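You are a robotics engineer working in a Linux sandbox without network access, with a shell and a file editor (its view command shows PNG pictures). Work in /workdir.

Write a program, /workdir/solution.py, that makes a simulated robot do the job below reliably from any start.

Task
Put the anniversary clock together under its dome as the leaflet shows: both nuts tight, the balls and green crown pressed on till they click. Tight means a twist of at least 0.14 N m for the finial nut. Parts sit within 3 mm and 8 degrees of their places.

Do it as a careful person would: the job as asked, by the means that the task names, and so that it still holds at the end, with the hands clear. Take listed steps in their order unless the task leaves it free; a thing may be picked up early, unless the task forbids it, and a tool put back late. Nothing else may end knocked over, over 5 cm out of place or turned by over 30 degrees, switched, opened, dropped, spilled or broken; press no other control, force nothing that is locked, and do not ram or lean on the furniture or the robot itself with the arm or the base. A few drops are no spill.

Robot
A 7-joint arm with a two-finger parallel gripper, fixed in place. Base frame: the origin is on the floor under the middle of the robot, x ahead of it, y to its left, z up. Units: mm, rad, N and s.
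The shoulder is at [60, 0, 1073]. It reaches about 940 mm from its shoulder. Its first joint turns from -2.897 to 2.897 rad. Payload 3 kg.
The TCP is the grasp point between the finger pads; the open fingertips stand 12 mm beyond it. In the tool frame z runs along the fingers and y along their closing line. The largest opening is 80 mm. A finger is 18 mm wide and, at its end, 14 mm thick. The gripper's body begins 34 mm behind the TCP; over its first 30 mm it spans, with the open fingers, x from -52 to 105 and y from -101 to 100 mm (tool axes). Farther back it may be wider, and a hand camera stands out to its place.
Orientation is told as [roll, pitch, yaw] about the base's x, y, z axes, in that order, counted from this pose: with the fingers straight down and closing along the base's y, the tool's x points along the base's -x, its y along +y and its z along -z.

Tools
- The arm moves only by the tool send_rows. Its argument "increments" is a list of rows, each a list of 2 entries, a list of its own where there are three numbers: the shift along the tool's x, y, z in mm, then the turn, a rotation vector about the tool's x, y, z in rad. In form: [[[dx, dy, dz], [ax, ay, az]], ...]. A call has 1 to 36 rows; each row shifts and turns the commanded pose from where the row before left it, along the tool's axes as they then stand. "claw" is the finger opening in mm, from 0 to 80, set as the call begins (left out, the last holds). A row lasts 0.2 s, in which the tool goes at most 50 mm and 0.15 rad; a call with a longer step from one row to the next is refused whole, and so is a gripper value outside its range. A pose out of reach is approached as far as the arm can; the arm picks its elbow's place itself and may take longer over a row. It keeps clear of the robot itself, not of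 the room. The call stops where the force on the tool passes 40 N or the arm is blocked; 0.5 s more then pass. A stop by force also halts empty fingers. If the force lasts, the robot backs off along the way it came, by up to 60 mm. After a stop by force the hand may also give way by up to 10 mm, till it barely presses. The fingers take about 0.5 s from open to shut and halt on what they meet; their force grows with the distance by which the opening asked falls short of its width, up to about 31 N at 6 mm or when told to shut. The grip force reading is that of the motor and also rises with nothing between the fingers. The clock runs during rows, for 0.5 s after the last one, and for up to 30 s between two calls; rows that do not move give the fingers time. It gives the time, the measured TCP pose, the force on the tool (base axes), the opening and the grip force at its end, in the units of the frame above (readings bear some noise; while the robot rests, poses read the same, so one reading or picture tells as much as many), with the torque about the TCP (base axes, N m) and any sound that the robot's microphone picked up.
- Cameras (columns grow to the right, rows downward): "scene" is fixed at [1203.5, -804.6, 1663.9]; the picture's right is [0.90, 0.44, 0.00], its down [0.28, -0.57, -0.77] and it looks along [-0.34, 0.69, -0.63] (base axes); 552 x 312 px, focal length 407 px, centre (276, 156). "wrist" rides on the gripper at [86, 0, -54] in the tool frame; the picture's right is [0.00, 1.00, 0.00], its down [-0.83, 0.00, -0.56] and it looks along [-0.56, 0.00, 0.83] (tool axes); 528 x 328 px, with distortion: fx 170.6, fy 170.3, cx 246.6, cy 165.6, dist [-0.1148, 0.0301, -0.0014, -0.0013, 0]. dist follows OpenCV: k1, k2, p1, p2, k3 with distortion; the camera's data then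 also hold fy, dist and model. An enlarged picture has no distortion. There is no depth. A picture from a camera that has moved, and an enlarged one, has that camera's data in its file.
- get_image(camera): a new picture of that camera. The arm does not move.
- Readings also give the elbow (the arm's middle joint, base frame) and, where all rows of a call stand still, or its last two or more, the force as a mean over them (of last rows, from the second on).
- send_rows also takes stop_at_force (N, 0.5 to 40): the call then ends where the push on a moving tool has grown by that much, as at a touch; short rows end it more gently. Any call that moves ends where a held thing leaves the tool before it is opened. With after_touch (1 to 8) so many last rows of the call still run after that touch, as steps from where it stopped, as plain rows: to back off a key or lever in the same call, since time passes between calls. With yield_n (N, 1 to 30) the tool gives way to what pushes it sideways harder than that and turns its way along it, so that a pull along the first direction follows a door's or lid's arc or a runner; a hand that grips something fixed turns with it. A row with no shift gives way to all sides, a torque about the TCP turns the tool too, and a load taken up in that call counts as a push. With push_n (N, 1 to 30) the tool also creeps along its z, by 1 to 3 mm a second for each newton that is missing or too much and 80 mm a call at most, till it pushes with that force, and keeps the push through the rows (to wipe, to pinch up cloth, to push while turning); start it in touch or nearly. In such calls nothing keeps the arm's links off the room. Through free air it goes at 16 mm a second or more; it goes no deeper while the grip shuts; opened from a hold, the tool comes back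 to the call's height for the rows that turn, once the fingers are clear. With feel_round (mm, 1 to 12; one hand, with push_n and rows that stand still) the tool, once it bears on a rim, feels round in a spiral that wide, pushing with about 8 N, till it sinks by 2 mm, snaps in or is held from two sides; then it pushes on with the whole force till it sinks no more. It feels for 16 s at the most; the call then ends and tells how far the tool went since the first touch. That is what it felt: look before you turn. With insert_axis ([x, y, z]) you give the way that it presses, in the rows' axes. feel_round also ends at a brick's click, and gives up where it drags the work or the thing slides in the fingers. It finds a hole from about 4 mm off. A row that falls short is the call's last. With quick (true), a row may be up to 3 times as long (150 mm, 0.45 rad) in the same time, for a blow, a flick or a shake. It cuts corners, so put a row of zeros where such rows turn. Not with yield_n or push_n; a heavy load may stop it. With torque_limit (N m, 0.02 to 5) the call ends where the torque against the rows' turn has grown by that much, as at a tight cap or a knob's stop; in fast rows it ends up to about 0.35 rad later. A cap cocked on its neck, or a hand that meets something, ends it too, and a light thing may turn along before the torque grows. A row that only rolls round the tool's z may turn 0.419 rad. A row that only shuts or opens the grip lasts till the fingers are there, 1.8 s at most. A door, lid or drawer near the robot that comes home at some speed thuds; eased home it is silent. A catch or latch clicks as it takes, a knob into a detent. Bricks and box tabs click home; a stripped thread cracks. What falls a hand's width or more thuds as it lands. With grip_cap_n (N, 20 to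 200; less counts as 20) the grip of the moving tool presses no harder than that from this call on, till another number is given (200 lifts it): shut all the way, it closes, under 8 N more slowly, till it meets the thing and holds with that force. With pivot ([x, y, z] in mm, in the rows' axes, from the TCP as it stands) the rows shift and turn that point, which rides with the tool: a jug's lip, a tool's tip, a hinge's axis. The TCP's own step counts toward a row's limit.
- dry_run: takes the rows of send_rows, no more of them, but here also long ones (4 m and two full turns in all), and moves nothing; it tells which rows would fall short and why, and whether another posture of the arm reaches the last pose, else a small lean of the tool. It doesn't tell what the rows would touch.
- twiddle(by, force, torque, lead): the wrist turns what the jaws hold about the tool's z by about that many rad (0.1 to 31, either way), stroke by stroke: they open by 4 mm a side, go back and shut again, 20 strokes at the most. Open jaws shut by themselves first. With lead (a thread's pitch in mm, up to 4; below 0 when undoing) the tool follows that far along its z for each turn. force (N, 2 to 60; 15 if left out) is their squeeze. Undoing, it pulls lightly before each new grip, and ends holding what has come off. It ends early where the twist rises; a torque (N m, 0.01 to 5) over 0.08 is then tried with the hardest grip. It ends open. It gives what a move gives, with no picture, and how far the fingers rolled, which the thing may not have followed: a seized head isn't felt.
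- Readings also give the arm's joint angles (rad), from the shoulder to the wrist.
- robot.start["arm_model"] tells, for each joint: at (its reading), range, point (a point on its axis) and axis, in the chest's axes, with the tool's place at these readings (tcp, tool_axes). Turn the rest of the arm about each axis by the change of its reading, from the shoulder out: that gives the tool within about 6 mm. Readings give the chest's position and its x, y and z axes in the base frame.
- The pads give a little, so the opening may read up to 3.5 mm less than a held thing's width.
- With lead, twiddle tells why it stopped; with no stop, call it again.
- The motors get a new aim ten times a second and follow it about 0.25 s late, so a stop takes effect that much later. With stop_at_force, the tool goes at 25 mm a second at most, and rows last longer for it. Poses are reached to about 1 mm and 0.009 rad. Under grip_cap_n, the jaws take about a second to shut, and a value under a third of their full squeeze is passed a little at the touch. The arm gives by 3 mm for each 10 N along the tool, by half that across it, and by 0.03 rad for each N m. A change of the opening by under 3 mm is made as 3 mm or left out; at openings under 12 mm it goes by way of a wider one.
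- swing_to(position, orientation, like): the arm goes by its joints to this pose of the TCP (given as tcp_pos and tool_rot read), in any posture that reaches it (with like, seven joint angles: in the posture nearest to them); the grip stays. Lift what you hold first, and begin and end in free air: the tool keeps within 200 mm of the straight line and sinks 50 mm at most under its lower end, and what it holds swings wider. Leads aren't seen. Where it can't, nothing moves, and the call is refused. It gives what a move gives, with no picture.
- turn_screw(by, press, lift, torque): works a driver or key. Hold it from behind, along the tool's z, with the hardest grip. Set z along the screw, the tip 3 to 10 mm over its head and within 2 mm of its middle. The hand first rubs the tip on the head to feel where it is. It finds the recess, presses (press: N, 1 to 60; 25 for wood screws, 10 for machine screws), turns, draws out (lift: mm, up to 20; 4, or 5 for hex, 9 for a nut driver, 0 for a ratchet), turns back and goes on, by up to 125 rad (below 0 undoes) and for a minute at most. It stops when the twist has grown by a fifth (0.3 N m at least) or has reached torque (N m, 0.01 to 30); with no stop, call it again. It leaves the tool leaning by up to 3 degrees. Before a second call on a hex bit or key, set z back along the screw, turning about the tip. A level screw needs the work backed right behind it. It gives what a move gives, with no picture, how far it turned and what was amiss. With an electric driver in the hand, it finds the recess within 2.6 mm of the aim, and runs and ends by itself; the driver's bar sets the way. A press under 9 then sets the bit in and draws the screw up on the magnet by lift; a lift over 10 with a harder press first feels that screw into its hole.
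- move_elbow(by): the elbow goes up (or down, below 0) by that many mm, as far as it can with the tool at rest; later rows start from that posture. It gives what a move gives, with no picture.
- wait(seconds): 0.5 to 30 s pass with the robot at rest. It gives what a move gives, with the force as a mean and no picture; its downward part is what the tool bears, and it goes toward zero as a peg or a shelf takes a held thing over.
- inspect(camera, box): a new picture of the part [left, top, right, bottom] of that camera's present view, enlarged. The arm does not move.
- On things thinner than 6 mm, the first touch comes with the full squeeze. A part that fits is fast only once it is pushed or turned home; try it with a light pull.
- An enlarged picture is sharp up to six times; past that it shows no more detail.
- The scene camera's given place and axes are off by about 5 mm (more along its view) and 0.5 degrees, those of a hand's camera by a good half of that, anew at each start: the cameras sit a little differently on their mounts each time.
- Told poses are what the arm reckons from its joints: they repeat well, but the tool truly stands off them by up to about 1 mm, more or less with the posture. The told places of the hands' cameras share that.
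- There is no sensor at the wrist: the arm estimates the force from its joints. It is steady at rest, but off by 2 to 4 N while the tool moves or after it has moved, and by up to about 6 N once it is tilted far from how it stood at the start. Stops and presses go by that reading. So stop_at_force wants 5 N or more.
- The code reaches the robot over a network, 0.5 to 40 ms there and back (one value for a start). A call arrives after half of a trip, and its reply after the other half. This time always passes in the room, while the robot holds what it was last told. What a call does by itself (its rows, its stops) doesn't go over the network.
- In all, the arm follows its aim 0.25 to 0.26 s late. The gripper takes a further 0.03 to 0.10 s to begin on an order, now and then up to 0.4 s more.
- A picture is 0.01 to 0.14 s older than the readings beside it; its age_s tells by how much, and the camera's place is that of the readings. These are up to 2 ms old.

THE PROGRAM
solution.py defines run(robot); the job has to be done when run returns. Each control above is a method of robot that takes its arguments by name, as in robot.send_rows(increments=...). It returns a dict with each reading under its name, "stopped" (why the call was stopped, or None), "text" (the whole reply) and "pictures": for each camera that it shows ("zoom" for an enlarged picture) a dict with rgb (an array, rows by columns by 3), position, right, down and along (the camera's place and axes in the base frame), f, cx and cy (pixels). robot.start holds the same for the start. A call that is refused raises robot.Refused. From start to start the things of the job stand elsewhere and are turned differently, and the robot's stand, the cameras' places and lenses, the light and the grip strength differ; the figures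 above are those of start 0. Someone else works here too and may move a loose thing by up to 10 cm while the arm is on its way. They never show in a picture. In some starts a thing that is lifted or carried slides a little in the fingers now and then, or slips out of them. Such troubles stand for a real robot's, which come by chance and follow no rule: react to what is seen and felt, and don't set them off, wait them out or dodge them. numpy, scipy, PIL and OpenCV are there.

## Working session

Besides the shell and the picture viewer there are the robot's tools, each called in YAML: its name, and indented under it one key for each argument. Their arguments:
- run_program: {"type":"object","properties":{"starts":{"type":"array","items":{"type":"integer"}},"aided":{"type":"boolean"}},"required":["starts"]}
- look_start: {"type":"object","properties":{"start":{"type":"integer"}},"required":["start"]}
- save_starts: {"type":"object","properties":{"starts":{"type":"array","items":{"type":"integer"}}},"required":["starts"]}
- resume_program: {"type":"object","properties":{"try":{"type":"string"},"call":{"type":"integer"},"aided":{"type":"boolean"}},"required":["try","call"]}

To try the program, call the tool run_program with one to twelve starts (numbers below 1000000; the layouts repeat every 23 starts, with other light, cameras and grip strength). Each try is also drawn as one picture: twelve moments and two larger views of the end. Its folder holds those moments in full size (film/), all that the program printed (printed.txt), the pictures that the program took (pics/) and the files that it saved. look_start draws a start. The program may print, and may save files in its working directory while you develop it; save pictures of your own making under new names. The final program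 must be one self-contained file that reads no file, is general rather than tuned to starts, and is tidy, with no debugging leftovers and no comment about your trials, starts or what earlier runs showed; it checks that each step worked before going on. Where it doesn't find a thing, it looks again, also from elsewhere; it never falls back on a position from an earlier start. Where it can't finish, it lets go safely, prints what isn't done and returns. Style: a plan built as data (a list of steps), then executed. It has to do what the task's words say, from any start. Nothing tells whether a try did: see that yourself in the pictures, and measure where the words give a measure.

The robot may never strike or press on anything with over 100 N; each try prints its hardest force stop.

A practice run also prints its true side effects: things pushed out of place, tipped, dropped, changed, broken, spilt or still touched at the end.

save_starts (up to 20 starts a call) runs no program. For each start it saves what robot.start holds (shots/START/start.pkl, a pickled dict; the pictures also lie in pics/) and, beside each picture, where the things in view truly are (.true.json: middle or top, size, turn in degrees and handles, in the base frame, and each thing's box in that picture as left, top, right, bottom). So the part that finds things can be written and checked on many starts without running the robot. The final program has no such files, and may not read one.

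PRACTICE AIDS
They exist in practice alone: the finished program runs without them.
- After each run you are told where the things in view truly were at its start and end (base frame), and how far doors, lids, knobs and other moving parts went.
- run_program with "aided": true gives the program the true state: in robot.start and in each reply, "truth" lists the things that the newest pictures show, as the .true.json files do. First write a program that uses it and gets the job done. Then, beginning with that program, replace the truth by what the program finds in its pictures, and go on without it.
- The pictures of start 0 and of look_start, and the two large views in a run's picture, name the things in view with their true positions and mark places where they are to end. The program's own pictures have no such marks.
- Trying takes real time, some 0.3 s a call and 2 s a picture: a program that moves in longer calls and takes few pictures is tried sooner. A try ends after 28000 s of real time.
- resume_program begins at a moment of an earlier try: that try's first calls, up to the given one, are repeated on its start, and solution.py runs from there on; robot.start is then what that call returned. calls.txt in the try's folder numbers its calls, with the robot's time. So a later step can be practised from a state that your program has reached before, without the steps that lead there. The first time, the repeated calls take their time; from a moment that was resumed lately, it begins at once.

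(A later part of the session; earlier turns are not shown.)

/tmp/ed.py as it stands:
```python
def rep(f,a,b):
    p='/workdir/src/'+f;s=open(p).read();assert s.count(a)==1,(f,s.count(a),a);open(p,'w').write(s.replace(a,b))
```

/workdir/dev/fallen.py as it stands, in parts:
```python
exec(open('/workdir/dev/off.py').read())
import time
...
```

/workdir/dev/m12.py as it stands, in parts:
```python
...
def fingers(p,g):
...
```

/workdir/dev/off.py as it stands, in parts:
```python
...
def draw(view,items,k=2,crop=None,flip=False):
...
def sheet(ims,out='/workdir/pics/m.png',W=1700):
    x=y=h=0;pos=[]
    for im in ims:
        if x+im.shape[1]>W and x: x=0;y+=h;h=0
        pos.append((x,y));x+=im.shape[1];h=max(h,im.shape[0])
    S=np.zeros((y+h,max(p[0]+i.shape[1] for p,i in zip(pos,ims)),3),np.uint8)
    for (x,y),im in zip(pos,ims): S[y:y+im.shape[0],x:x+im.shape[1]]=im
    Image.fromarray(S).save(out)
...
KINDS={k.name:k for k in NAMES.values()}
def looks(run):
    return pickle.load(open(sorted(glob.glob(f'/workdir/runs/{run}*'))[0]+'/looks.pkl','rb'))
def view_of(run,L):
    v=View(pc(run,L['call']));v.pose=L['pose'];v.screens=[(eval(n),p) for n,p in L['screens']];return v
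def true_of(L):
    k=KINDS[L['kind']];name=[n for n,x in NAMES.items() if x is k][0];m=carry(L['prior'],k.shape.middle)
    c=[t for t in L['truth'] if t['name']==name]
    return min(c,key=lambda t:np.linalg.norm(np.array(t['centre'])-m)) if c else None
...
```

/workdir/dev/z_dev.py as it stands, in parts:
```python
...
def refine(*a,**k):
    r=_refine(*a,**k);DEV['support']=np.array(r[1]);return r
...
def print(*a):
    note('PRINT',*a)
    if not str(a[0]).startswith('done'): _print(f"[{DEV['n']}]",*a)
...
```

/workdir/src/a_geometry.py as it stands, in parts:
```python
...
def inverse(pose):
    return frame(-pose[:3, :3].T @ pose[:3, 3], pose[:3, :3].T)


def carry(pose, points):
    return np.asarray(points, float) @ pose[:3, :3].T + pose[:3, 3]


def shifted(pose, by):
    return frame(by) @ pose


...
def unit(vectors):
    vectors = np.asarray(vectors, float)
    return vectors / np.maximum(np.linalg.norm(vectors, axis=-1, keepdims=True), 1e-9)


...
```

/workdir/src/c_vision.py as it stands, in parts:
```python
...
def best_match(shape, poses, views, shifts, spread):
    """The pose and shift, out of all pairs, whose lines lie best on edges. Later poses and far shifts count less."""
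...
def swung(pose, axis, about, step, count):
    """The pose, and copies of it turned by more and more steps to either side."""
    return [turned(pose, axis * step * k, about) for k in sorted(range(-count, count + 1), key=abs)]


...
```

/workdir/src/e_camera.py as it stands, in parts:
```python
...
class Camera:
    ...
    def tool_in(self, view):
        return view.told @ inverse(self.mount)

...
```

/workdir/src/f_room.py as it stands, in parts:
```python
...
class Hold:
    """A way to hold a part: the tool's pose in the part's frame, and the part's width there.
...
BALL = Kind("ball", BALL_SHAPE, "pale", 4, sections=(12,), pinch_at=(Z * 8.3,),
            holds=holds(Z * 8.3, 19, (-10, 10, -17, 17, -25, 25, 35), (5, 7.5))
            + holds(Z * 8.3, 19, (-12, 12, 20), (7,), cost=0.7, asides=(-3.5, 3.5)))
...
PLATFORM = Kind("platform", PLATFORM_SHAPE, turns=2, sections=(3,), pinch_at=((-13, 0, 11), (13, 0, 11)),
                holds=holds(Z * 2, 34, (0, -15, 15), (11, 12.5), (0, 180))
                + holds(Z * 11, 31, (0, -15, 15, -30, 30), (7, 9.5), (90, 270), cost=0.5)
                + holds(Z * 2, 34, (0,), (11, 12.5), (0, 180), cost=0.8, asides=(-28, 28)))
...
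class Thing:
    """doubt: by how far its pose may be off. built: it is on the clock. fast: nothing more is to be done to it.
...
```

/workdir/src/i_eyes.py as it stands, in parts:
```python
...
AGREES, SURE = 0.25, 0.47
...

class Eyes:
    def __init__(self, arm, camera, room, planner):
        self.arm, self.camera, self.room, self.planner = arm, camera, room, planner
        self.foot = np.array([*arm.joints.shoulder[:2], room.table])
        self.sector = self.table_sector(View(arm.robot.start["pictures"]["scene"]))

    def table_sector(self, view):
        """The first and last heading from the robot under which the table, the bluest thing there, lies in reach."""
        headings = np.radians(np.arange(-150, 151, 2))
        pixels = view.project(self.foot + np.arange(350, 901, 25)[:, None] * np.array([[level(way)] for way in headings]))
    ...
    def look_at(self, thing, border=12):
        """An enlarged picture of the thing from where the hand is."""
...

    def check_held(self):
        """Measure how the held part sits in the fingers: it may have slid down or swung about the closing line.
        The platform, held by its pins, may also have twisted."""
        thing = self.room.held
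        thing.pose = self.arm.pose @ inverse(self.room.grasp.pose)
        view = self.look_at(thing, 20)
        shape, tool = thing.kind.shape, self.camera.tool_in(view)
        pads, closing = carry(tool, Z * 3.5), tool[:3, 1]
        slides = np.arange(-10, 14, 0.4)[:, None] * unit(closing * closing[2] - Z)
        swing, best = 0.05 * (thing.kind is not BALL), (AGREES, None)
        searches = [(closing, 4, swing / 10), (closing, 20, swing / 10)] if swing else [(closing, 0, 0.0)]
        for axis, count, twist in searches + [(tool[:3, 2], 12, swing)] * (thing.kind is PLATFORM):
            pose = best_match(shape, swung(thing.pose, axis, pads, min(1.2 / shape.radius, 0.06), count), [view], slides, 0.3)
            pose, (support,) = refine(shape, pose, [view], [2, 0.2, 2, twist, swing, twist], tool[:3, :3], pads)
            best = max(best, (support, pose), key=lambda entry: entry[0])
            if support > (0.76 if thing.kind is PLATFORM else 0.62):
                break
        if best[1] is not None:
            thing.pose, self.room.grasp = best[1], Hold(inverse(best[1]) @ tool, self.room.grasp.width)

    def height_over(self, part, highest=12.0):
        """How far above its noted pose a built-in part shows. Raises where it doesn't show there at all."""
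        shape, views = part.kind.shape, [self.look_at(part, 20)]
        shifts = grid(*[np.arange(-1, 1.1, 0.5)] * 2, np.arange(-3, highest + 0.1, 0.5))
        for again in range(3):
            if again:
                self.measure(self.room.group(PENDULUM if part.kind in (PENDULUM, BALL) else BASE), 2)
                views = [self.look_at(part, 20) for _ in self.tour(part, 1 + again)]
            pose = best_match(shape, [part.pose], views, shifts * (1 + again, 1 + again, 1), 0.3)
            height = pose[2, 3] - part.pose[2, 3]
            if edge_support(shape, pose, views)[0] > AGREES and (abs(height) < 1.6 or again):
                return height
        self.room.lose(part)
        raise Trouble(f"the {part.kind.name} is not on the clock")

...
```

```bash
cd /workdir && cat > /tmp/hs.py <<'E'
import glob,re,collections,numpy as np
D=collections.defaultdict(list)
for f in sorted(glob.glob('runs/0*/trace.txt')):
    if int(f.split('/')[-2][:3])<44: continue
    n=0
    for l in open(f):
        if not l.startswith('   #'): n=l.split()[0];continue
        m=re.match(r'   # held (\w+) \[(.*?)\] in tool (\[.*?\]) (\[.*?\]) ERR (\[.*?\]) tilt (\d+)/(\d+)',l)
        if m: D[m[1]].append((float(m[2]),np.linalg.norm(eval(m[5])),abs(int(m[6])-int(m[7])),f.split('/')[-2],n,m[5]))
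for k,v in D.items():
    s=np.array([x[0] for x in v]);print(k,len(v),np.percentile(s,[0,2,5,25,50,100]).round(2))
    for x in sorted(v)[:12]: print('     ',x[0],round(x[1],1),x[2],x[3],x[4],x[5])
    print('   big err:',[(x[0],round(x[1],1),x[2],x[3],x[4]) for x in v if x[1]>4 or (x[2]>5 and k!='ball' and x[2]<170)][:14])
E
python3 /tmp/hs.py; grep -n "holds\b\|^[A-Z_]* = Kind" src/f_room.py | head -40
```

```text
pendulum 74 [0.1  0.25 0.57 0.62 0.66 0.75]
      0.1 8.1 1 050_start99 122 [0.6, -0.3, 8.1]
      0.2 8.4 1 050_start99 112 [0.7, -0.1, 8.4]
      0.31 4.3 3 050_start99 132 [2.6, 0.2, 3.4]
      0.56 0.7 0 044_start33 123 [-0.0, -0.3, -0.6]
      0.58 1.6 0 050_start113 67 [-0.9, 0.4, -1.2]
      0.59 1.0 0 047_start75 139 [0.1, 0.6, -0.8]
      0.59 1.1 1 050_start96 123 [-0.9, 0.5, -0.5]
      0.6 0.5 0 049_start87 102 [0.1, 0.2, -0.5]
      0.6 0.9 0 044_start44 67 [0.1, -0.8, -0.3]
      0.61 1.1 0 055_start131 64 [0.3, 0.3, -1.0]
      0.61 1.1 0 050_start92 130 [-0.2, -0.4, -1.0]
      0.61 1.3 0 055_start126 98 [-0.5, -0.6, -1.0]
   big err: [(0.2, np.float64(8.4), 1, '050_start99', '112'), (0.1, np.float64(8.1), 1, '050_start99', '122'), (0.31, np.float64(4.3), 3, '050_start99', '132')]
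ball 359 [0.13 0.56 0.6  0.74 0.84 0.97]
      0.13 45.1 43 055_start134 95 [-6.3, -8.2, 43.9]
      0.5 1.7 0 047_start78 279 [-0.3, -1.4, -1.0]
      0.53 1.5 2 055_start134 571 [-0.8, -1.1, -0.6]
      0.54 1.5 0 047_start78 284 [-0.9, -0.4, -1.1]
      0.55 1.0 0 055_start131 267 [-1.0, 0.1, -0.3]
      0.56 0.8 123 049_start91 392 [0.4, -0.4, 0.5]
      0.56 1.1 0 049_start87 332 [-1.0, 0.2, 0.3]
      0.56 2.0 0 050_start92 345 [-1.8, -0.9, -0.2]
      0.56 2.1 0 047_start69 431 [-1.7, -0.9, -0.9]
      0.56 2.8 0 055_start131 155 [-0.3, 1.1, -2.6]
      0.57 0.5 53 046_start71 477 [0.5, -0.1, 0.2]
      0.57 1.5 0 046_start71 248 [-0.9, 0.1, -1.2]
   big err: [(0.81, np.float64(5.0), 1, '047_start74', '705'), (0.13, np.float64(45.1), 43, '055_start134', '95')]
foot 202 [-0.08  0.11  0.18  0.43  0.83  0.98]
      -0.08 193.0 0 044_start45 654 [-87.0, -74.8, 155.2]
      -0.04 191.8 0 044_start45 660 [-85.7, -72.6, 155.5]
      0.07 211.0 0 044_start45 589 [-16.9, -140.8, 156.2]
      0.1 211.2 0 044_start45 554 [-16.6, -140.8, 156.5]
      0.11 211.1 0 044_start45 561 [-17.0, -142.1, 155.2]
      0.11 211.2 0 044_start45 575 [-16.0, -142.3, 155.2]
      0.12 212.0 0 044_start45 582 [-18.1, -143.0, 155.4]
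      0.14 150.5 90 044_start45 855 [-94.8, 107.6, 45.8]
      0.15 192.1 0 044_start45 630 [-85.6, -73.0, 155.7]
      0.17 191.3 1 044_start45 648 [-83.7, -74.5, 155.1]
      0.18 211.3 0 044_start45 568 [-17.0, -142.3, 155.3]
      0.18 211.4 0 044_start45 450 [-16.8, -141.9, 155.8]
   big err: [(0.41, np.float64(293.7), 47, '044_start45', '430'), (0.22, np.float64(211.3), 0, '044_start45', '434'), (0.2, np.float64(211.2), 0, '044_start45', '442'), (0.18, np.float64(211.4), 0, '044_start45', '450'), (0.18, np.float64(211.6), 0, '044_start45', '458'), (0.19, np.float64(211.5), 0, '044_start45', '466'), (0.24, np.float64(209.9), 0, '044_start45', '474'), (0.2, np.float64(176.6), 90, '044_start45', '550'), (0.1, np.float64(211.2), 0, '044_start45', '554'), (0.11, np.float64(211.1), 0, '044_start45', '561'), (0.18, np.float64(211.3), 0, '044_start45', '568'), (0.11, np.float64(211.2), 0, '044_start45', '575'), (0.12, np.float64(212.0), 0, '044_start45', '582'), (0.07, np.float64(211.0), 0, '044_start45', '589')]
pillar 146 [0.73 0.75 0.77 0.82 0.86 0.96]
      0.73 0.7 0 055_start126 431 [-0.5, 0.3, -0.3]
      0.73 2.3 0 049_start83 492 [-1.2, -2.0, -0.2]
      0.75 0.6 0 044_start33 525 [-0.2, 0.3, 0.5]
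      0.75 1.1 0 049_start83 498 [-0.4, -0.4, 1.0]
      0.76 1.4 0 055_start126 461 [-0.8, 0.5, -1.0]
      0.76 1.8 180 049_start87 524 [0.6, 0.8, 1.5]
      0.76 1.8 0 050_start113 408 [0.6, 0.6, -1.6]
      0.77 0.4 1 050_start99 677 [-0.3, -0.1, -0.3]
      0.77 1.3 1 049_start84 1136 [-0.0, 0.4, -1.2]
      0.78 0.9 0 049_start84 1139 [-0.2, 0.6, -0.7]
      0.78 1.2 1 047_start77 457 [-0.7, 0.7, -0.7]
      0.78 1.2 174 044_start26 2056 [-0.7, -0.7, 0.7]
   big err: []
platform 75 [0.66 0.71 0.72 0.74 0.78 0.86]
      0.66 2.1 1 055_start131 476 [0.1, 1.3, -1.6]
      0.7 2.2 0 050_start113 475 [0.5, 0.2, -2.1]
      0.72 1.0 0 049_start87 562 [-0.9, -0.4, 0.1]
      0.72 1.2 1 050_start99 750 [0.5, -0.8, -0.8]
      0.72 1.6 1 044_start33 560 [0.1, 0.9, -1.3]
      0.72 2.5 0 044_start27 556 [-0.2, 0.2, -2.5]
      0.73 1.4 0 049_start84 1204 [-0.3, -0.3, -1.3]
      0.73 1.6 0 055_start127 456 [0.0, -0.8, -1.4]
      0.73 1.7 1 050_start93 508 [1.0, 0.0, -1.4]
      0.73 1.8 0 050_start92 617 [-0.0, 0.1, -1.8]
      0.73 2.3 1 050_start102 453 [-0.2, 0.2, -2.3]
      0.73 2.8 1 050_start96 581 [-0.8, 1.5, -2.2]
   big err: []
nut 134 [0.58 0.6  0.64 0.7  0.75 0.83]
      0.58 2.6 1 044_start27 645 [-0.6, -1.4, -2.1]
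      0.59 1.4 1 046_start79 543 [-0.1, 1.4, -0.3]
      0.6 0.9 1 046_start45 672 [-0.8, -0.2, 0.3]
      0.6 1.4 2 055_start135 628 [-0.4, -0.2, -1.3]
      0.6 1.9 1 044_start44 756 [-1.1, -1.5, 0.3]
      0.62 0.4 1 055_start131 507 [-0.2, -0.2, -0.3]
      0.64 2.5 0 049_start82 634 [0.1, 1.7, -1.8]
      0.64 2.8 1 046_start73 699 [-1.1, -2.5, -0.4]
      0.65 1.2 1 047_start69 768 [-0.2, 0.7, -1.0]
      0.65 1.6 0 049_start87 672 [1.1, 1.1, 0.2]
      0.65 1.6 1 050_start113 504 [-1.0, -0.3, -1.2]
      0.65 1.7 0 050_start102 605 [1.3, 0.5, -0.9]
   big err: []
movement 80 [0.07 0.14 0.27 0.66 0.71 0.87]
      0.07 18.8 2 055_start134 1024 [1.2, 0.7, 18.7]
      0.09 16.5 1 055_start134 1030 [0.1, 1.3, 16.4]
      0.17 18.8 1 055_start134 1020 [1.2, 0.8, 18.7]
      0.25 0.4 19 055_start134 1050 [0.0, 0.4, 0.0]
      0.27 1.8 14 055_start134 1058 [0.8, 0.2, 1.6]
      0.39 5.4 25 055_start134 1036 [-2.8, 1.5, 4.4]
      0.4 0.6 1 044_start26 2249 [0.2, -0.3, -0.5]
      0.42 0.3 18 055_start134 1042 [0.0, -0.2, -0.2]
      0.42 1.4 12 055_start134 1070 [-0.4, 0.4, 1.3]
      0.44 1.5 1 044_start33 752 [-0.8, -0.1, -1.3]
      0.45 0.9 1 044_start26 2253 [0.8, 0.1, -0.5]
      0.48 1.2 0 044_start33 747 [-1.0, -0.4, -0.5]
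   big err: [(0.17, np.float64(18.8), 1, '055_start134', '1020'), (0.07, np.float64(18.8), 2, '055_start134', '1024'), (0.09, np.float64(16.5), 1, '055_start134', '1030'), (0.39, np.float64(5.4), 25, '055_start134', '1036'), (0.42, np.float64(0.3), 18, '055_start134', '1042'), (0.25, np.float64(0.4), 19, '055_start134', '1050'), (0.27, np.float64(1.8), 14, '055_start134', '1058'), (0.42, np.float64(1.4), 12, '055_start134', '1070')]
crown 62 [0.7  0.71 0.72 0.78 0.82 0.9 ]
      0.7 1.4 0 044_start26 2283 [-1.3, 0.2, -0.5]
      0.71 1.2 0 047_start78 709 [-0.5, -0.8, -0.8]
      0.72 1.2 1 055_start126 796 [-0.3, -1.1, -0.4]
      0.72 1.4 1 055_start134 1128 [-1.4, 0.1, 0.2]
      0.72 1.7 1 049_start82 837 [1.1, 1.2, -0.6]
      0.73 2.9 1 050_start99 986 [1.2, -2.6, -0.5]
      0.74 1.4 0 047_start77 676 [0.3, -0.0, 1.4]
      0.75 1.3 1 047_start77 671 [0.9, -0.9, -0.4]
      0.75 2.2 0 055_start126 800 [-1.2, 0.2, 1.8]
      0.76 1.3 0 050_start96 855 [1.1, 0.6, -0.5]
      0.76 1.8 1 046_start76 1435 [1.2, -1.0, 0.9]
      0.76 2.0 1 049_start82 841 [-0.0, 1.5, 1.3]
   big err: []
dome 63 [0.51 0.52 0.55 0.64 0.69 0.8 ]
      0.51 0.9 1 047_start78 780 [-0.3, 0.8, 0.1]
      0.52 3.5 0 047_start75 1086 [0.2, -0.2, 3.5]
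      0.53 7.5 1 047_start74 1185 [1.8, -2.1, -7.0]
      0.54 1.3 0 055_start134 1158 [-1.1, 0.1, 0.7]
      0.59 0.5 0 047_start78 776 [0.2, 0.4, 0.2]
      0.6 0.5 1 049_start91 1052 [0.5, 0.1, -0.2]
      0.61 1.4 0 050_start113 762 [0.7, 1.1, -0.6]
      0.61 4.6 0 055_start134 1161 [-0.5, 1.6, -4.3]
      0.62 0.4 1 049_start91 1044 [-0.2, 0.3, -0.2]
      0.62 0.7 0 044_start44 967 [0.4, -0.6, -0.0]
      0.62 1.4 0 055_start135 784 [0.8, 1.1, -0.1]
      0.62 2.1 0 046_start45 797 [0.6, -1.9, -0.6]
   big err: [(0.53, np.float64(7.5), 1, '047_start74', '1185'), (0.61, np.float64(4.6), 0, '055_start134', '1161')]
30:def holds(point, width, leans, depths, spins=range(0, 360, 360 // ROUND), cost=0.0, asides=(0,)):
42:    holds: those to build it in with. pinch_at: where else it can be held to move it on the table.
43:    falls: the turns in which it may lie after a fall. righting: the holds to stand it up again with."""
53:    holds: list = field(default_factory=list)
59:BASE = Kind("base", BASE_SHAPE, turns=2, sections=(8,))
60:PENDULUM = Kind("pendulum", PENDULUM_SHAPE, turns=4, pinch_at=(Z * 48,),
61:                holds=holds(Z * 48, 14.7, (0, -15, 15, -30, 30, 45), (3.5,)),
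63:                righting=holds(Z * 48, 14.7, (-80, 80, -100, 100, -120, 120), (8,), range(45, 360, 90)))
64:BALL = Kind("ball", BALL_SHAPE, "pale", 4, sections=(12,), pinch_at=(Z * 8.3,),
65:            holds=holds(Z * 8.3, 19, (-10, 10, -17, 17, -25, 25, 35), (5, 7.5))
66:            + holds(Z * 8.3, 19, (-12, 12, 20), (7,), cost=0.7, asides=(-3.5, 3.5)))
67:FOOT = Kind("foot", FOOT_SHAPE, count=2, rests=(UPRIGHT, LYING), either_way_up=True, pinch_at=(Z * 7,),
68:            holds=holds(Z * 6, 21, (0, -15, 15), (7.5, 9.5)) + holds(Z * 7.5, 21, (-30, 30), (9,))
69:            + holds(Z * 6, 21, (-90, 90, -60, 60), (3.5, 7), cost=0.5))
70:PILLAR = Kind("pillar", PILLAR_SHAPE, "green", 2, rests=(UPRIGHT, LYING), either_way_up=True,
71:              pinch_at=(Z * 9, Z * 31, Z * 53), holds=holds(Z * 53, 15.7, (0, -90, 90), (3.5, 6))
72:              + holds(Z * 53, 15.7, (-15, 15, -30, 30, 45, 60, -60), (3.5, 7.5), cost=0.2))
73:PLATFORM = Kind("platform", PLATFORM_SHAPE, turns=2, sections=(3,), pinch_at=((-13, 0, 11), (13, 0, 11)),
74:                holds=holds(Z * 2, 34, (0, -15, 15), (11, 12.5), (0, 180))
75:                + holds(Z * 11, 31, (0, -15, 15, -30, 30), (7, 9.5), (90, 270), cost=0.5)
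76:                + holds(Z * 2, 34, (0,), (11, 12.5), (0, 180), cost=0.8, asides=(-28, 28)))
77:NUT = Kind("nut", NUT_SHAPE, count=2, rests=(UPRIGHT, LYING), pinch_at=(Z * 6.4, Z * 20),
78:           holds=holds(Z * 6.4, 19, (0, -90, 90), (3.5, 7))
79:           + holds(Z * 6.4, 19, (-75, 75, -60, 60), (5, 7.5), cost=1.0) + holds(Z * 6.4, 19, (45, -45), (5, 7.5), cost=2.2))
80:MOVEMENT = Kind("movement", MOVEMENT_SHAPE, "any", turns=1, sections=(6, 30, 55), pinch_at=(Z * 81.7,),
81:                holds=holds(Z * 54, 32.8, (0, -15, 15, -30, 30), (3.5,), (0, 180))
82:                + holds(Z * 41, 60, (-28, 28), (6,), (90, 270), cost=0.8),
84:                righting=holds(Z * 41, 32.8, STEEP_LEANS, (3.5, 9), (0, 180))
85:                + holds(Z * 41, 60, STEEP_LEANS, (3.5, 6), (90, 270)))
86:CROWN = Kind("crown", CROWN_SHAPE, "green", rests=(UPRIGHT, toppled(97)), pinch_at=(Z * 7, Z * 19),
87:             holds=holds(Z * 9, 17, (0, -90, 90), (3.5, 5.5, 7))
88:             + holds(Z * 9, 17, (-75, 75, -60, 60, 45, -45), (5.5, 8), cost=1.0))
89:DOME = Kind("dome", DOME_SHAPE, "any", sections=(2,), berth=4,
90:            holds=holds(Z * 230, 23, (0, -15, -30, -45, -60), (3.5,)) + holds(Z * 230, 23, (15, 30, 45, 60), (3.5,), cost=0.8))
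91:BOARD = Kind("board", BOARD_SHAPE, "wood", turns=2)
92:REST = Kind("rest", REST_SHAPE, "any", turns=2, sections=(4,))
93:LEAFLET = Kind("leaflet", LEAFLET_SHAPE, "pale", turns=1, sections=(4,), berth=3)
94:COLUMN = Kind("robot's own column", Shape([Lathe([(100, -333), (100, 70)])], step=10.0), berth=10)
```

```bash
cd /workdir && sed -n 1,135p src/f_room.py
```

```text
# ---------------------------------------------------------------------------
# Kinds of things, the ways to hold them, and what is known to stand where
# ---------------------------------------------------------------------------

ROUND = 24
GLIMPSED = 4.0
STEEP_LEANS = [side * lean for lean in range(45, 121, 15) for side in (-1, 1)]


def toppled(tilt, spin=0.0):
    """A part's turn as it lies, spun about its axis and then tipped over (degrees)."""
    return frame(turn=Y * np.radians(tilt)) @ frame(turn=Z * np.radians(spin))


UPRIGHT, LYING = np.eye(4), toppled(90)


@dataclass(eq=False)
class Hold:
    """A way to hold a part: the tool's pose in the part's frame, and the part's width there.
    play: how much narrower the part may turn out, where the fingertips only just reach its widest place."""
    pose: np.ndarray
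    width: float
    cost: float = 0.0
    play: float = 0.0


def holds(point, width, leans, depths, spins=range(0, 360, 360 // ROUND), cost=0.0, asides=(0,)):
    """Holds across a part's axis. The hand spins about the axis and leans (degrees) about its closing line; the
    gripped point lies one of the depths beyond the TCP (the first is the best) and maybe aside from the pads' middle."""
    return [Hold(frame(point, Z * np.radians(spin)) @ frame(turn=Y * np.radians(lean)) @ frame(turn=HAND_DOWN)
                 @ frame((aside, 0, -depth)), width, cost + 0.05 * abs(depth - depths[0]))
            for spin in spins for lean in leans for depth in depths for aside in asides]


@dataclass(eq=False)
class Kind:
    """turns: in how many equal steps about its axis it fits alike. rests: the turns in which it can lie.
    sections: the heights at which its colour is looked for. berth: the room to leave round it.
    holds: those to build it in with. pinch_at: where else it can be held to move it on the table.
    falls: the turns in which it may lie after a fall. righting: the holds to stand it up again with."""
    name: str
    shape: Shape
    colour: str = "brass"
    count: int = 1
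    turns: int = ROUND
    rests: tuple = (UPRIGHT,)
    either_way_up: bool = False
    sections: tuple = ()
    berth: float = 0.0
    holds: list = field(default_factory=list)
    pinch_at: tuple = ()
    falls: tuple = ()
    righting: list = field(default_factory=list)


BASE = Kind("base", BASE_SHAPE, turns=2, sections=(8,))
PENDULUM = Kind("pendulum", PENDULUM_SHAPE, turns=4, pinch_at=(Z * 48,),
                holds=holds(Z * 48, 14.7, (0, -15, 15, -30, 30, 45), (3.5,)),
                falls=(toppled(109.6, 45),),
                righting=holds(Z * 48, 14.7, (-80, 80, -100, 100, -120, 120), (8,), range(45, 360, 90)))
BALL = Kind("ball", BALL_SHAPE, "pale", 4, sections=(12,), pinch_at=(Z * 8.3,),
            holds=holds(Z * 8.3, 19, (-10, 10, -17, 17, -25, 25, 35), (5, 7.5))
            + holds(Z * 8.3, 19, (-12, 12, 20), (7,), cost=0.7, asides=(-3.5, 3.5)))
FOOT = Kind("foot", FOOT_SHAPE, count=2, rests=(UPRIGHT, LYING), either_way_up=True, pinch_at=(Z * 7,),
            holds=holds(Z * 6, 21, (0, -15, 15), (7.5, 9.5)) + holds(Z * 7.5, 21, (-30, 30), (9,))
            + holds(Z * 6, 21, (-90, 90, -60, 60), (3.5, 7), cost=0.5))
PILLAR = Kind("pillar", PILLAR_SHAPE, "green", 2, rests=(UPRIGHT, LYING), either_way_up=True,
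              pinch_at=(Z * 9, Z * 31, Z * 53), holds=holds(Z * 53, 15.7, (0, -90, 90), (3.5, 6))
              + holds(Z * 53, 15.7, (-15, 15, -30, 30, 45, 60, -60), (3.5, 7.5), cost=0.2))
PLATFORM = Kind("platform", PLATFORM_SHAPE, turns=2, sections=(3,), pinch_at=((-13, 0, 11), (13, 0, 11)),
                holds=holds(Z * 2, 34, (0, -15, 15), (11, 12.5), (0, 180))
                + holds(Z * 11, 31, (0, -15, 15, -30, 30), (7, 9.5), (90, 270), cost=0.5)
                + holds(Z * 2, 34, (0,), (11, 12.5), (0, 180), cost=0.8, asides=(-28, 28)))
NUT = Kind("nut", NUT_SHAPE, count=2, rests=(UPRIGHT, LYING), pinch_at=(Z * 6.4, Z * 20),
           holds=holds(Z * 6.4, 19, (0, -90, 90), (3.5, 7))
           + holds(Z * 6.4, 19, (-75, 75, -60, 60), (5, 7.5), cost=1.0) + holds(Z * 6.4, 19, (45, -45), (5, 7.5), cost=2.2))
MOVEMENT = Kind("movement", MOVEMENT_SHAPE, "any", turns=1, sections=(6, 30, 55), pinch_at=(Z * 81.7,),
                holds=holds(Z * 54, 32.8, (0, -15, 15, -30, 30), (3.5,), (0, 180))
                + holds(Z * 41, 60, (-28, 28), (6,), (90, 270), cost=0.8),
                falls=(toppled(83, -3.8), toppled(83, 183.8), toppled(90, 90), toppled(90, -90)),
                righting=holds(Z * 41, 32.8, STEEP_LEANS, (3.5, 9), (0, 180))
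                + holds(Z * 41, 60, STEEP_LEANS, (3.5, 6), (90, 270)))
CROWN = Kind("crown", CROWN_SHAPE, "green", rests=(UPRIGHT, toppled(97)), pinch_at=(Z * 7, Z * 19),
             holds=holds(Z * 9, 17, (0, -90, 90), (3.5, 5.5, 7))
             + holds(Z * 9, 17, (-75, 75, -60, 60, 45, -45), (5.5, 8), cost=1.0))
DOME = Kind("dome", DOME_SHAPE, "any", sections=(2,), berth=4,
            holds=holds(Z * 230, 23, (0, -15, -30, -45, -60), (3.5,)) + holds(Z * 230, 23, (15, 30, 45, 60), (3.5,), cost=0.8))
BOARD = Kind("board", BOARD_SHAPE, "wood", turns=2)
REST = Kind("rest", REST_SHAPE, "any", turns=2, sections=(4,))
LEAFLET = Kind("leaflet", LEAFLET_SHAPE, "pale", turns=1, sections=(4,), berth=3)
COLUMN = Kind("robot's own column", Shape([Lathe([(100, -333), (100, 70)])], step=10.0), berth=10)
PARTS = (BASE, PENDULUM, BALL, FOOT, PILLAR, PLATFORM, NUT, MOVEMENT, CROWN, DOME)
SMALL_PARTS = (BALL, FOOT, PILLAR, NUT, CROWN)


@dataclass(eq=False)
class Thing:
    """doubt: by how far its pose may be off. built: it is on the clock. fast: nothing more is to be done to it.
    members: the things that it stands for, where it is a group. righted: a ball whose hole showed from no side."""
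    kind: Kind
    pose: np.ndarray
    doubt: float = 0.0
    built: bool = False
    fast: bool = False
    members: tuple = ()
    righted: bool = False

    @property
    def middle(self):
        return carry(self.pose, self.kind.shape.middle)

    @property
    def corners(self):
        return carry(self.pose, np.concatenate(self.kind.shape.hulls))

    @property
    def looks(self):
        return LOOSE_BALL_SHAPE if self.kind is BALL and not self.built else self.kind.shape

    @property
    def tilt(self):
        return angle_between(self.pose[:3, 2], Z)

    @property
    def fallen(self):
        return bool(self.kind.falls) and self.tilt > 1


def beyond(corners, points):
    """How far the points lie outside the outline round some corners, as seen from above."""
    outline = cv2.convexHull(np.float32(corners[:, :2]))
    return -np.array([cv2.pointPolygonTest(outline, (float(x), float(y)), True) for x, y, _ in points])
```

```bash
cd /workdir && cat > /tmp/ch.py <<'E'
exec(open('/workdir/dev/off.py').read())
ims=[]
for run,calls in (('050_start99',(112,122,132)),('055_start134',(95,1020,1024,1036,1161))):
    LL={L['call']:L for L in looks(run) if L['why']=='check_held'}
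    for c in calls:
        L=LL[c];v=view_of(run,L);k=KINDS[L['kind']];t=true_of(L)
        im=draw(v,[(k.shape,L['prior'])],k=1);cv2.putText(im,str(c),(4,16),0,.6,(255,0,255),2);ims.append(im)
sheet(ims,W=1700)
E
OMP_NUM_THREADS=1 python3 /tmp/ch.py; awk '$1>=100 && $1<=150 || /^   #/' runs/050_start99/trace.txt | grep -n -B12 -A45 "^112 " | cut -c1-230
```

```text
48-   # update pendulum 1 True [0.8] [377.99, 515.44, 739.31] ERR [1.0, -0.6, -0.8] tilt 0/0 yaw 53/-127.0
49-   # update pillar 1 True [0.94] [324.83, 627.74, 739.31] ERR [0.8, -0.3, -0.7] tilt 0/0 yaw 0/18.0
50-104 send_rows {'increments': 3} -> 129.6 [378.0, 515.6, 815.4] [0.002, -0.003, -2.735] F[-0.6, -1.8, 0.9] w29.2 []
51-105 send_rows {'increments': 9, 'stop_at_force': 8.0} -> 131.9 [378.1, 516.1, 792.1] [0.004, -0.003, -2.735] F[-1.2, -0.6, 1.3] w29.2 []
52-106 send_rows {'increments': 2, 'claw': 0.0} -> 133.1 [378.1, 515.9, 791.4] [0.002, -0.003, -2.735] F[-0.7, -0.8, 2.2] w14.4 []
53-107 send_rows {'increments': 5} -> 134.6 [378.1, 515.3, 841.4] [0.003, -0.004, -2.737] F[0.0, -0.8, -1.2] w14.4 []
54-108 inspect {'camera': 'wrist', 'box': [132, 128, 359, 269]} ->    F w pic60
55-   # held pendulum [0.73] in tool [0.06, -0.13, 52.08] [-0.0, 0.0, -1.0] ERR [1.3, -0.1, -0.7] tilt 0/0 yaw 53/-127.0
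56-   # move pendulum 0.0s ('cost', 0.07, 'slide', 0, 'open', 14.7, 29, 'take z', [-0.0, -0.0, -1.0], 'put z', [-0.0, -0.0, -1.0], 'in tool', [0.1, -0.1, 52.1])
57-109 swing_to {} -> 135.8 [377.9, 515.5, 931.6] [0.004, -0.004, -2.735] F[0.5, -0.8, -1.5] w14.4 []
58-110 swing_to {} -> 137.8 [491.6, 623.0, 933.2] [0.0, 0.0, -2.934] F[-0.6, -2.3, 0.3] w14.0 []
59-111 swing_to {} -> 138.8 [490.4, 623.2, 886.4] [0.003, -0.002, -2.932] F[-1.1, -1.0, -0.7] w14.0 []
60:112 inspect {'camera': 'wrist', 'box': [132, 128, 359, 269]} ->    F w pic61
61-   # held pendulum [0.2] in tool [0.06, -0.13, 52.08] [-0.0, 0.0, -1.0] ERR [0.7, -0.1, 8.4] tilt 0/1 yaw 42/-135.0
62-113 inspect {'camera': 'wrist', 'box': [81, 46, 408, 249]} ->    F w pic62
63-   # update base 1 True [0.77] [491.62, 623.21, 739.66] ERR [0.6, -0.8, -0.8] tilt 0/0 yaw 42/-138.0
64-114 send_rows {'increments': 4, 'stop_at_force': 8.0} -> 141.4 [491.8, 623.7, 855.9] [0.003, -0.002, -2.932] F[-0.3, -0.6, -0.3] w14.0 []
65-115 send_rows {'increments': 1, 'stop_at_force': 8.0} -> 142.1 [491.1, 623.0, 855.7] [0.0, 0.0, -2.932] F[-0.5, 0.2, -0.5] w14.0 []
66-116 send_rows {'increments': 12, 'stop_at_force': 6.0} -> 145.0 [491.3, 623.0, 847.0] [0.003, -0.002, -2.934] F[0.1, -0.2, -0.6] w14.0 []
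67-117 send_rows {'increments': 2, 'stop_at_force': 8.0} -> 145.9 [491.2, 623.3, 839.4] [0.003, -0.002, -2.934] F[-0.6, -0.9, 0.1] w14.0 []
68-118 send_rows {'increments': 9, 'stop_at_force': 8.0} -> 148.0 [491.6, 623.3, 835.3] [0.002, -0.002, -2.934] F[-0.4, -0.9, 0.0] w14.0 ["stopped in row 8: the force on the tool changed by as much as was asked; the commanded pose
69-   # lower -> 8.86 ERR [0.6, 0.3, 8.1] tilt 0/0 yaw 42/-135.0
70-119 send_rows {'increments': 13, 'stop_at_force': 8.0} -> 150.0 [491.8, 623.5, 835.3] [0.002, 0.0, -2.934] F[-0.1, 0.1, 0.8] w14.0 ["stopped in row 8: the force on the tool changed by as much as was asked; the commanded pose no
71-120 send_rows {'increments': 5, 'push_n': 8, 'feel_round': 4, 'insert_axis': [-0.0, -0.0, 1.0]} -> 167.1 [491.0, 618.8, 834.8] [-0.012, 0.007, -2.941] F[4.2, 8.8, 6.2] w14.0 ['the tool went since the first touch: [-0.9, -4.6, -
72-   # insert -> False pendulum [-0.62, -4.42, 8.36]
73-121 send_rows {'increments': 7} -> 169.0 [490.5, 620.1, 881.2] [0.014, -0.012, -2.932] F[0.3, -1.8, -0.9] w14.0 []
74-122 inspect {'camera': 'wrist', 'box': [132, 128, 359, 269]} ->    F w pic63
75-   # held pendulum [0.1] in tool [0.06, -0.13, 52.08] [-0.0, 0.0, -1.0] ERR [0.6, -0.3, 8.1] tilt 1/2 yaw 42/-134.0
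76-123 inspect {'camera': 'wrist', 'box': [71, 44, 409, 254]} ->    F w pic64
77-   # update base 1 True [0.76] [491.01, 617.7, 739.38] ERR [1.0, -0.3, -1.1] tilt 0/0 yaw 42/-138.0
78-124 send_rows {'increments': 4, 'stop_at_force': 8.0} -> 171.7 [489.3, 615.3, 851.2] [0.006, -0.01, -2.932] F[-1.0, 3.0, 0.0] w14.0 []
79-125 send_rows {'increments': 2, 'stop_at_force': 8.0} -> 172.6 [490.9, 616.1, 851.4] [0.011, -0.014, -2.932] F[-1.8, 1.1, -1.7] w14.0 []
80-126 send_rows {'increments': 12, 'stop_at_force': 6.0} -> 175.5 [491.2, 616.4, 843.8] [0.014, -0.012, -2.933] F[-1.0, -0.3, 0.0] w14.0 []
81-127 send_rows {'increments': 2, 'stop_at_force': 8.0} -> 176.4 [491.3, 616.9, 835.2] [0.011, -0.012, -2.932] F[-1.7, 1.8, 0.5] w14.0 []
82-128 send_rows {'increments': 9, 'stop_at_force': 8.0} -> 178.1 [491.6, 617.3, 834.9] [0.012, -0.012, -2.932] F[-1.4, 0.8, 1.6] w14.0 ["stopped in row 6: the force on the tool changed by as much as was asked; the commanded pose 
83-   # lower -> 8.75 ERR [1.4, 0.0, 7.7] tilt 1/2 yaw 42/-134.0
84-129 send_rows {'increments': 13, 'stop_at_force': 8.0} -> 180.6 [491.6, 617.4, 834.9] [0.01, -0.009, -2.932] F[0.4, 2.8, 0.8] w14.0 ["stopped in row 10: the force on the tool changed by as much as was asked; the commanded pose 
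85-130 send_rows {'increments': 5, 'push_n': 8, 'feel_round': 4, 'insert_axis': [0.01, -0.01, 1.0]} -> 197.7 [494.0, 612.1, 834.5] [0.023, -0.012, -2.925] F[-0.8, -1.4, 8.7] w14.0 ['the tool went since the first touch: [2.5, -5.1,
86-   # insert -> False pendulum [2.99, -5.61, 8.35]
87-131 send_rows {'increments': 7} -> 199.6 [491.5, 616.3, 880.7] [0.0, -0.007, -2.925] F[-0.2, -1.0, -1.1] w14.0 []
88-132 inspect {'camera': 'wrist', 'box': [132, 128, 359, 269]} ->    F w pic65
89-   # held pendulum [0.31] in tool [3.14, -0.34, 56.26] [-0.07, 0.01, -1.0] ERR [2.6, 0.2, 3.4] tilt 4/1 yaw 42/-134.0
90-133 inspect {'camera': 'wrist', 'box': [74, 46, 412, 256]} ->    F w pic66
91-   # update base 1 True [0.8] [492.91, 611.86, 739.28] ERR [0.9, -0.1, -1.2] tilt 0/0 yaw 43/-137.0
92-134 send_rows {'increments': 4, 'stop_at_force': 8.0} -> 202.1 [495.4, 611.0, 854.0] [0.0, -0.073, -2.918] F[-0.7, 0.6, -0.1] w14.0 []
93-135 send_rows {'increments': 2, 'stop_at_force': 8.0} -> 203.0 [495.5, 610.9, 855.5] [0.004, -0.074, -2.918] F[-1.2, -1.2, -0.6] w14.0 []
94-136 send_rows {'increments': 12, 'stop_at_force': 6.0} -> 205.9 [495.8, 611.6, 847.3] [0.004, -0.074, -2.918] F[0.0, -0.9, -0.1] w14.0 []
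95-137 send_rows {'increments': 2, 'stop_at_force': 8.0} -> 206.8 [496.0, 611.8, 840.3] [0.002, -0.074, -2.917] F[-3.3, -0.2, 2.2] w14.0 []
96-138 send_rows {'increments': 9, 'stop_at_force': 8.0} -> 209.0 [495.4, 612.6, 834.8] [0.004, -0.074, -2.917] F[-3.0, 0.5, 1.2] w14.0 ["stopped in row 9: the force on the tool changed by as much as was asked; the commanded pose 
97-   # lower -> 4.49 ERR [1.5, 0.5, 3.4] tilt 0/2 yaw 43/-133.0
98-   # insert -> True pendulum [0.14, 0.58, 4.49]
99-139 send_rows {'increments': 2, 'claw': 29.0} -> 210.1 [495.9, 611.3, 834.7] [0.004, -0.074, -2.917] F[-0.3, -0.6, 0.5] w28.9 []
100-140 send_rows {'increments': 6} -> 211.8 [501.3, 612.6, 904.4] [0.004, -0.074, -2.917] F[-0.1, -0.6, -0.2] w28.9 []
101-141 inspect {'camera': 'wrist', 'box': [166, 93, 321, 189]} ->    F w pic67
102-   # height pendulum 0.0 ERR [0.9, -0.1, -1.1] tilt 0/0 yaw 43/-133.0
103-   # PRINT done: put the pendulum on the centre pin
104-   # end put the pendulum on the centre pin True 113s real 5s cpu
105-   # ===== press ball 1 onto the pendulum
```

View /workdir/pics/m.png

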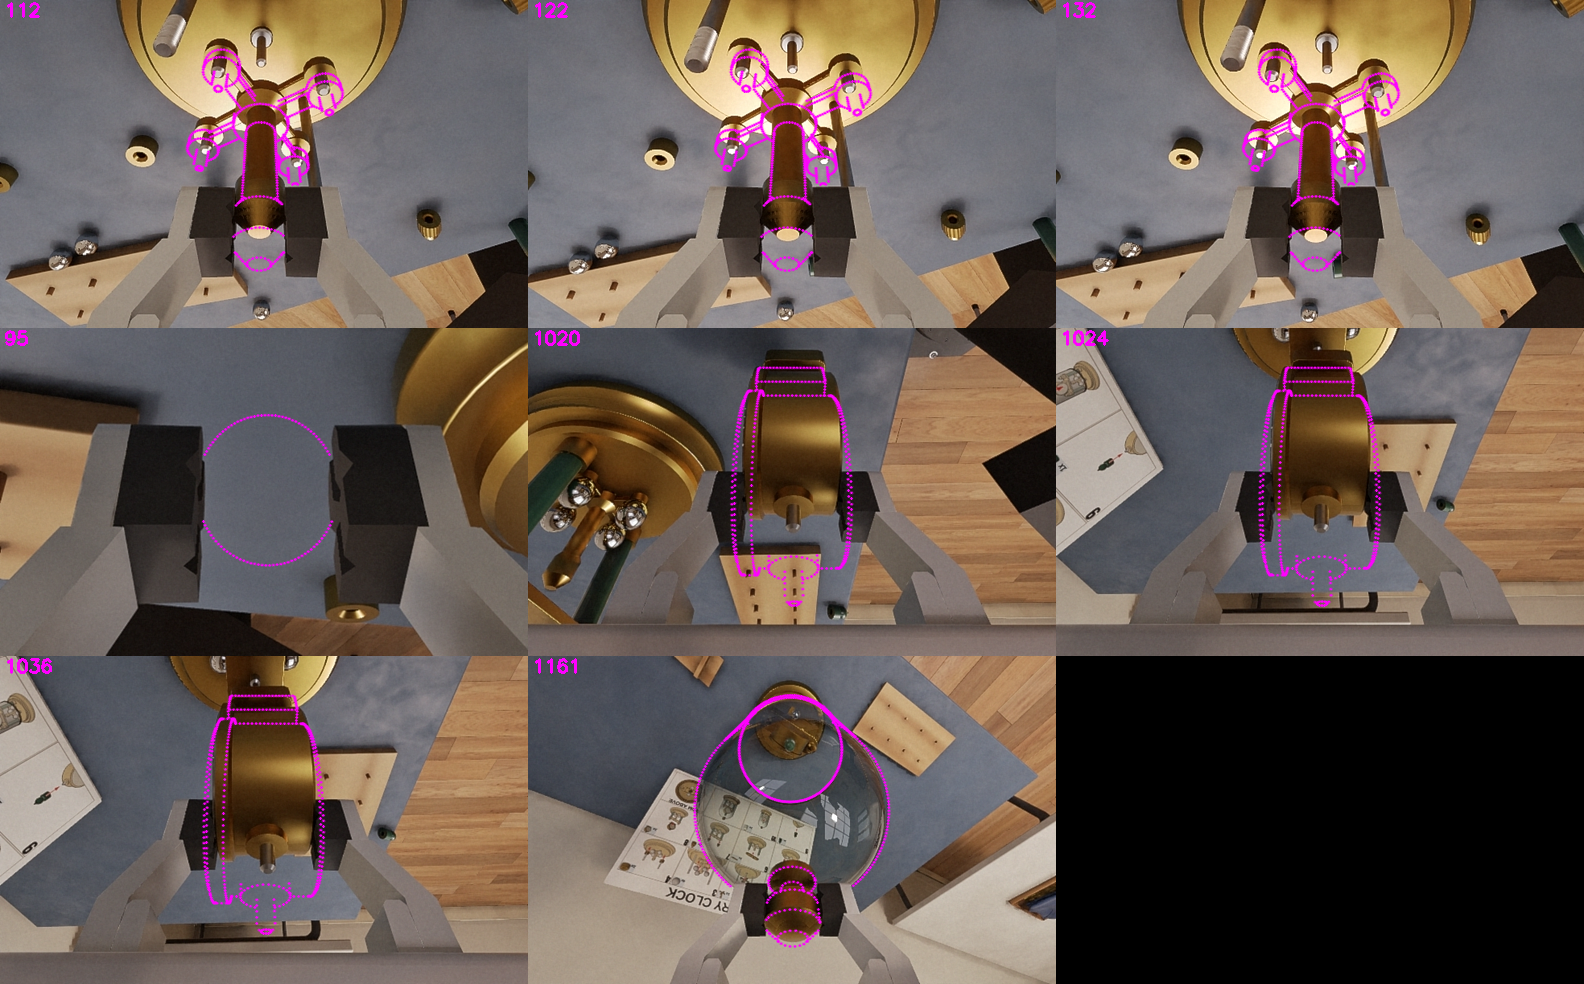

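```bash
cd /workdir && cat > /tmp/e1.py <<'E'
exec(open('/tmp/ed.py').read())
old=open('/workdir/src/i_eyes.py').read()
a=old.index("    def check_held(self):");b=old.index("    def height_over(")
new='''    def check_held(self):
        """Measure how the held part sits in the fingers. Tells whether it shows plainly there."""
        thing = self.room.held
        thing.pose = self.arm.pose @ inverse(self.room.grasp.pose)
        view = self.look_at(thing, 20)
        tool = self.camera.tool_in(view)
        support, pose = sit_in_fingers(thing, view, tool)
        if support > AGREES:
            thing.pose, self.room.grasp = pose, Hold(inverse(pose) @ tool, self.room.grasp.width)
        return support > 1.5 * AGREES

'''
s=old[:a]+new+old[b:]
s=s.replace('''class Eyes:
''','''def sit_in_fingers(thing, view, tool):
    """How well a picture agrees with the pose that suits the held part best, and that pose. The part may have slid
    down or swung about the closing line; the platform, held by its pins, may also have twisted."""
    shape, pads, closing = thing.kind.shape, carry(tool, Z * 3.5), tool[:3, 1]
    down, swing = unit(closing * closing[2] - Z), 0.05 * (thing.kind is not BALL)

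    def fitted(slides, shifts, axis, count, twist=swing / 10):
        poses = [pose for slide in slides for pose in swung(shifted(thing.pose, down * slide), axis, pads,
                                                            min(1.2 / shape.radius, 0.06), count * bool(swing))]
        pose = best_match(shape, sorted(poses, key=lambda pose: np.abs(pose - thing.pose).sum()), [view], shifts[:, None] * down, 0.3)
        pose, (support,) = refine(shape, pose, [view], [2, 0.2, 2, twist, swing, twist], tool[:3, :3], pads)
        return support, pose

    far, near, slid = np.arange(-10, 14, 0.4), np.arange(-1.6, 1.7, 0.4), range(-6, 28, 3)
    good = 0.76 if thing.kind is PLATFORM else 0.62
    searches = [(np.inf, [0], far, closing, 4), (good, slid, near, closing, 1), (good, [0], far, closing, 20)]
    searches += [(good, [0], far, tool[:3, 2], 12, swing)] * (thing.kind is PLATFORM) + [(SURE, slid, near, closing, 12)]
    best = (-np.inf, None)
    for enough, *search in searches:
        if best[0] < enough:
            best = max(best, fitted(*search), key=lambda entry: entry[0])
    return best


class Eyes:
''',1)
open('/workdir/src/i_eyes.py','w').write(s)
E
cp src/i_eyes.py /tmp/i_eyes_old.py; python3 /tmp/e1.py; cat > /tmp/ch2.py <<'E'
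exec(open('/workdir/dev/off.py').read())
import time
for run,calls in (('050_start99',(112,122,132)),('055_start134',(95,1020,1024,1030,1036,1042,1050,1058,1070,1158,1161)),('047_start74',(1185,)),('047_start75',(1086,))):
    LL={L['call']:L for L in looks(run) if L['why']=='check_held'}
    for c in calls:
        L=LL[c];v=view_of(run,L);k=KINDS[L['kind']];t=true_of(L);t0=time.time()
        s,p=sit_in_fingers(Thing(k,L['prior']),v,L['tool'])
        print(run,c,k.name,round(s,2),carry(p,k.shape.middle)-t['centre'],round(np.degrees(Thing(k,p).tilt)),t['tilt'],round(time.time()-t0,1))
E
OMP_NUM_THREADS=1 python3 /tmp/ch2.py
```

```text
050_start99 112 pendulum 0.43 [ 1.15 -0.04 -0.33] 0 1 3.2
050_start99 122 pendulum 0.37 [ 0.65 -0.18 -0.3 ] 0 2 3.3
050_start99 132 pendulum 0.39 [1.6  0.09 0.01] 1 1 3.3
055_start134 95 ball 0.18 [-6.09 -7.79 49.51] 0 43 0.1
055_start134 1020 movement 0.62 [ 0.52  0.44 -0.65] 0 1 0.3
055_start134 1024 movement 0.58 [ 0.2   0.95 -1.2 ] 0 2 0.5
055_start134 1030 movement 0.64 [ 0.51  0.09 -0.4 ] 2 2 0.3
055_start134 1036 movement 0.56 [-0.55 -0.72  0.15] 3 3 0.5
055_start134 1042 movement 0.57 [ 0.04 -0.17 -0.24] 5 23 0.5
055_start134 1050 movement 0.56 [ 0.    0.41 -0.22] 0 19 0.5
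055_start134 1058 movement 0.56 [0.53 0.28 0.76] 1 21 0.5
055_start134 1070 movement 0.55 [-0.4   0.37  1.34] 5 17 0.4
055_start134 1158 dome 0.57 [-1.11 -0.03 -1.39] 0 0 0.5
055_start134 1161 dome 0.61 [-1.45 -0.24 -0.3 ] 1 1 0.5
047_start74 1185 dome 0.67 [-0.14 -0.01  0.04] 0 0 0.3
047_start75 1086 dome 0.62 [ 0.02 -0.15 -0.69] 0 0 0.3
```

```bash
cd /workdir && cat > /tmp/ch3.py <<'E'
exec(open('/workdir/dev/off.py').read())
import time,collections
D=collections.defaultdict(list)
runs=sorted(os.path.basename(os.path.dirname(f)) for f in glob.glob('/workdir/runs/0*/looks.pkl') if int(f.split('/')[-2][:3]) in (46,47,49,50,55))
for run in runs[int(sys.argv[1])::2]:
    old={};n=0
    for l in open(f'/workdir/runs/{run}/trace.txt'):
        if not l.startswith('   #'): n=l.split()[0];continue
        m=re.match(r'   # held (\w+) \[(.*?)\] in tool (\[.*?\]) (\[.*?\]) ERR (\[.*?\]) tilt (\d+)/(\d+)',l)
        if m: old[int(n)]=(float(m[2]),np.array(eval(m[5])))
    for L in looks(run):
        if L['why']!='check_held' or L['call'] not in old or old[L['call']][0]>0.63 and L['kind']!='platform': continue
        v=view_of(run,L);k=KINDS[L['kind']];t=true_of(L);t0=time.time()
        s,p=sit_in_fingers(Thing(k,L['prior']),v,L['tool'])
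        e=carry(p,k.shape.middle+(Z*.7 if k is BALL else 0))-t['centre'];o=old[L['call']]
        D[k.name].append(np.linalg.norm(e)-np.linalg.norm(o[1]))
        if np.linalg.norm(e-o[1])>0.7: print(run,L['call'],k.name,'old',o[0],o[1],'new',round(s,2),e,round(np.degrees(Thing(k,p).tilt)),t['tilt'],round(time.time()-t0,1),flush=True)
print({k:(len(v),round(np.mean(v),2)) for k,v in D.items()})
E
(OMP_NUM_THREADS=1 python3 /tmp/ch3.py 0 > /tmp/o0 & OMP_NUM_THREADS=1 python3 /tmp/ch3.py 1 > /tmp/o1; wait); cat /tmp/o0 /tmp/o1
```

```text
047_start74 1185 dome old 0.53 [ 1.8 -2.1 -7. ] new 0.67 [-0.14 -0.01  0.04] 0 0 0.3
050_start92 617 platform old 0.73 [-0.   0.1 -1.8] new 0.74 [-0.44  0.66 -1.8 ] 0 1 0.5
055_start134 95 ball old 0.13 [-6.3 -8.2 43.9] new 0.18 [-6.09 -7.78 50.21] 0 43 0.1
055_start134 1020 movement old 0.17 [ 1.2  0.8 18.7] new 0.62 [ 0.52  0.44 -0.65] 0 1 0.2
055_start134 1024 movement old 0.07 [ 1.2  0.7 18.7] new 0.58 [ 0.2   0.95 -1.2 ] 0 2 0.5
055_start134 1030 movement old 0.09 [ 0.1  1.3 16.4] new 0.64 [ 0.51  0.09 -0.4 ] 2 2 0.3
055_start134 1036 movement old 0.39 [-2.8  1.5  4.4] new 0.56 [-0.55 -0.72  0.15] 3 3 0.5
055_start134 1058 movement old 0.27 [0.8 0.2 1.6] new 0.56 [0.53 0.28 0.76] 1 21 0.5
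055_start134 1158 dome old 0.54 [-1.1  0.1  0.7] new 0.57 [-1.11 -0.03 -1.39] 0 0 0.5
055_start134 1161 dome old 0.61 [-0.5  1.6 -4.3] new 0.61 [-1.45 -0.24 -0.3 ] 1 1 0.5
{'pendulum': (9, np.float64(-0.0)), 'ball': (13, np.float64(0.46)), 'platform': (32, np.float64(0.0)), 'nut': (2, np.float64(0.0)), 'dome': (4, np.float64(-2.52)), 'movement': (9, np.float64(-6.22))}
047_start75 1086 dome old 0.52 [ 0.2 -0.2  3.5] new 0.62 [ 0.02 -0.15 -0.69] 0 0 0.3
050_start99 112 pendulum old 0.2 [ 0.7 -0.1  8.4] new 0.43 [ 1.15 -0.04 -0.33] 0 1 3.4
050_start99 122 pendulum old 0.1 [ 0.6 -0.3  8.1] new 0.37 [ 0.65 -0.18 -0.3 ] 0 2 3.3
050_start99 132 pendulum old 0.31 [2.6 0.2 3.4] new 0.39 [1.6  0.09 0.01] 1 1 3.3
055_start135 628 nut old 0.6 [-0.4 -0.2 -1.3] new 0.64 [-0.46 -0.24  0.46] 2 0 0.2
{'ball': (16, np.float64(-0.0)), 'platform': (32, np.float64(-0.0)), 'pendulum': (9, np.float64(-1.93)), 'nut': (2, np.float64(-0.34)), 'dome': (9, np.float64(-0.26)), 'movement': (1, np.float64(-0.0))}
```

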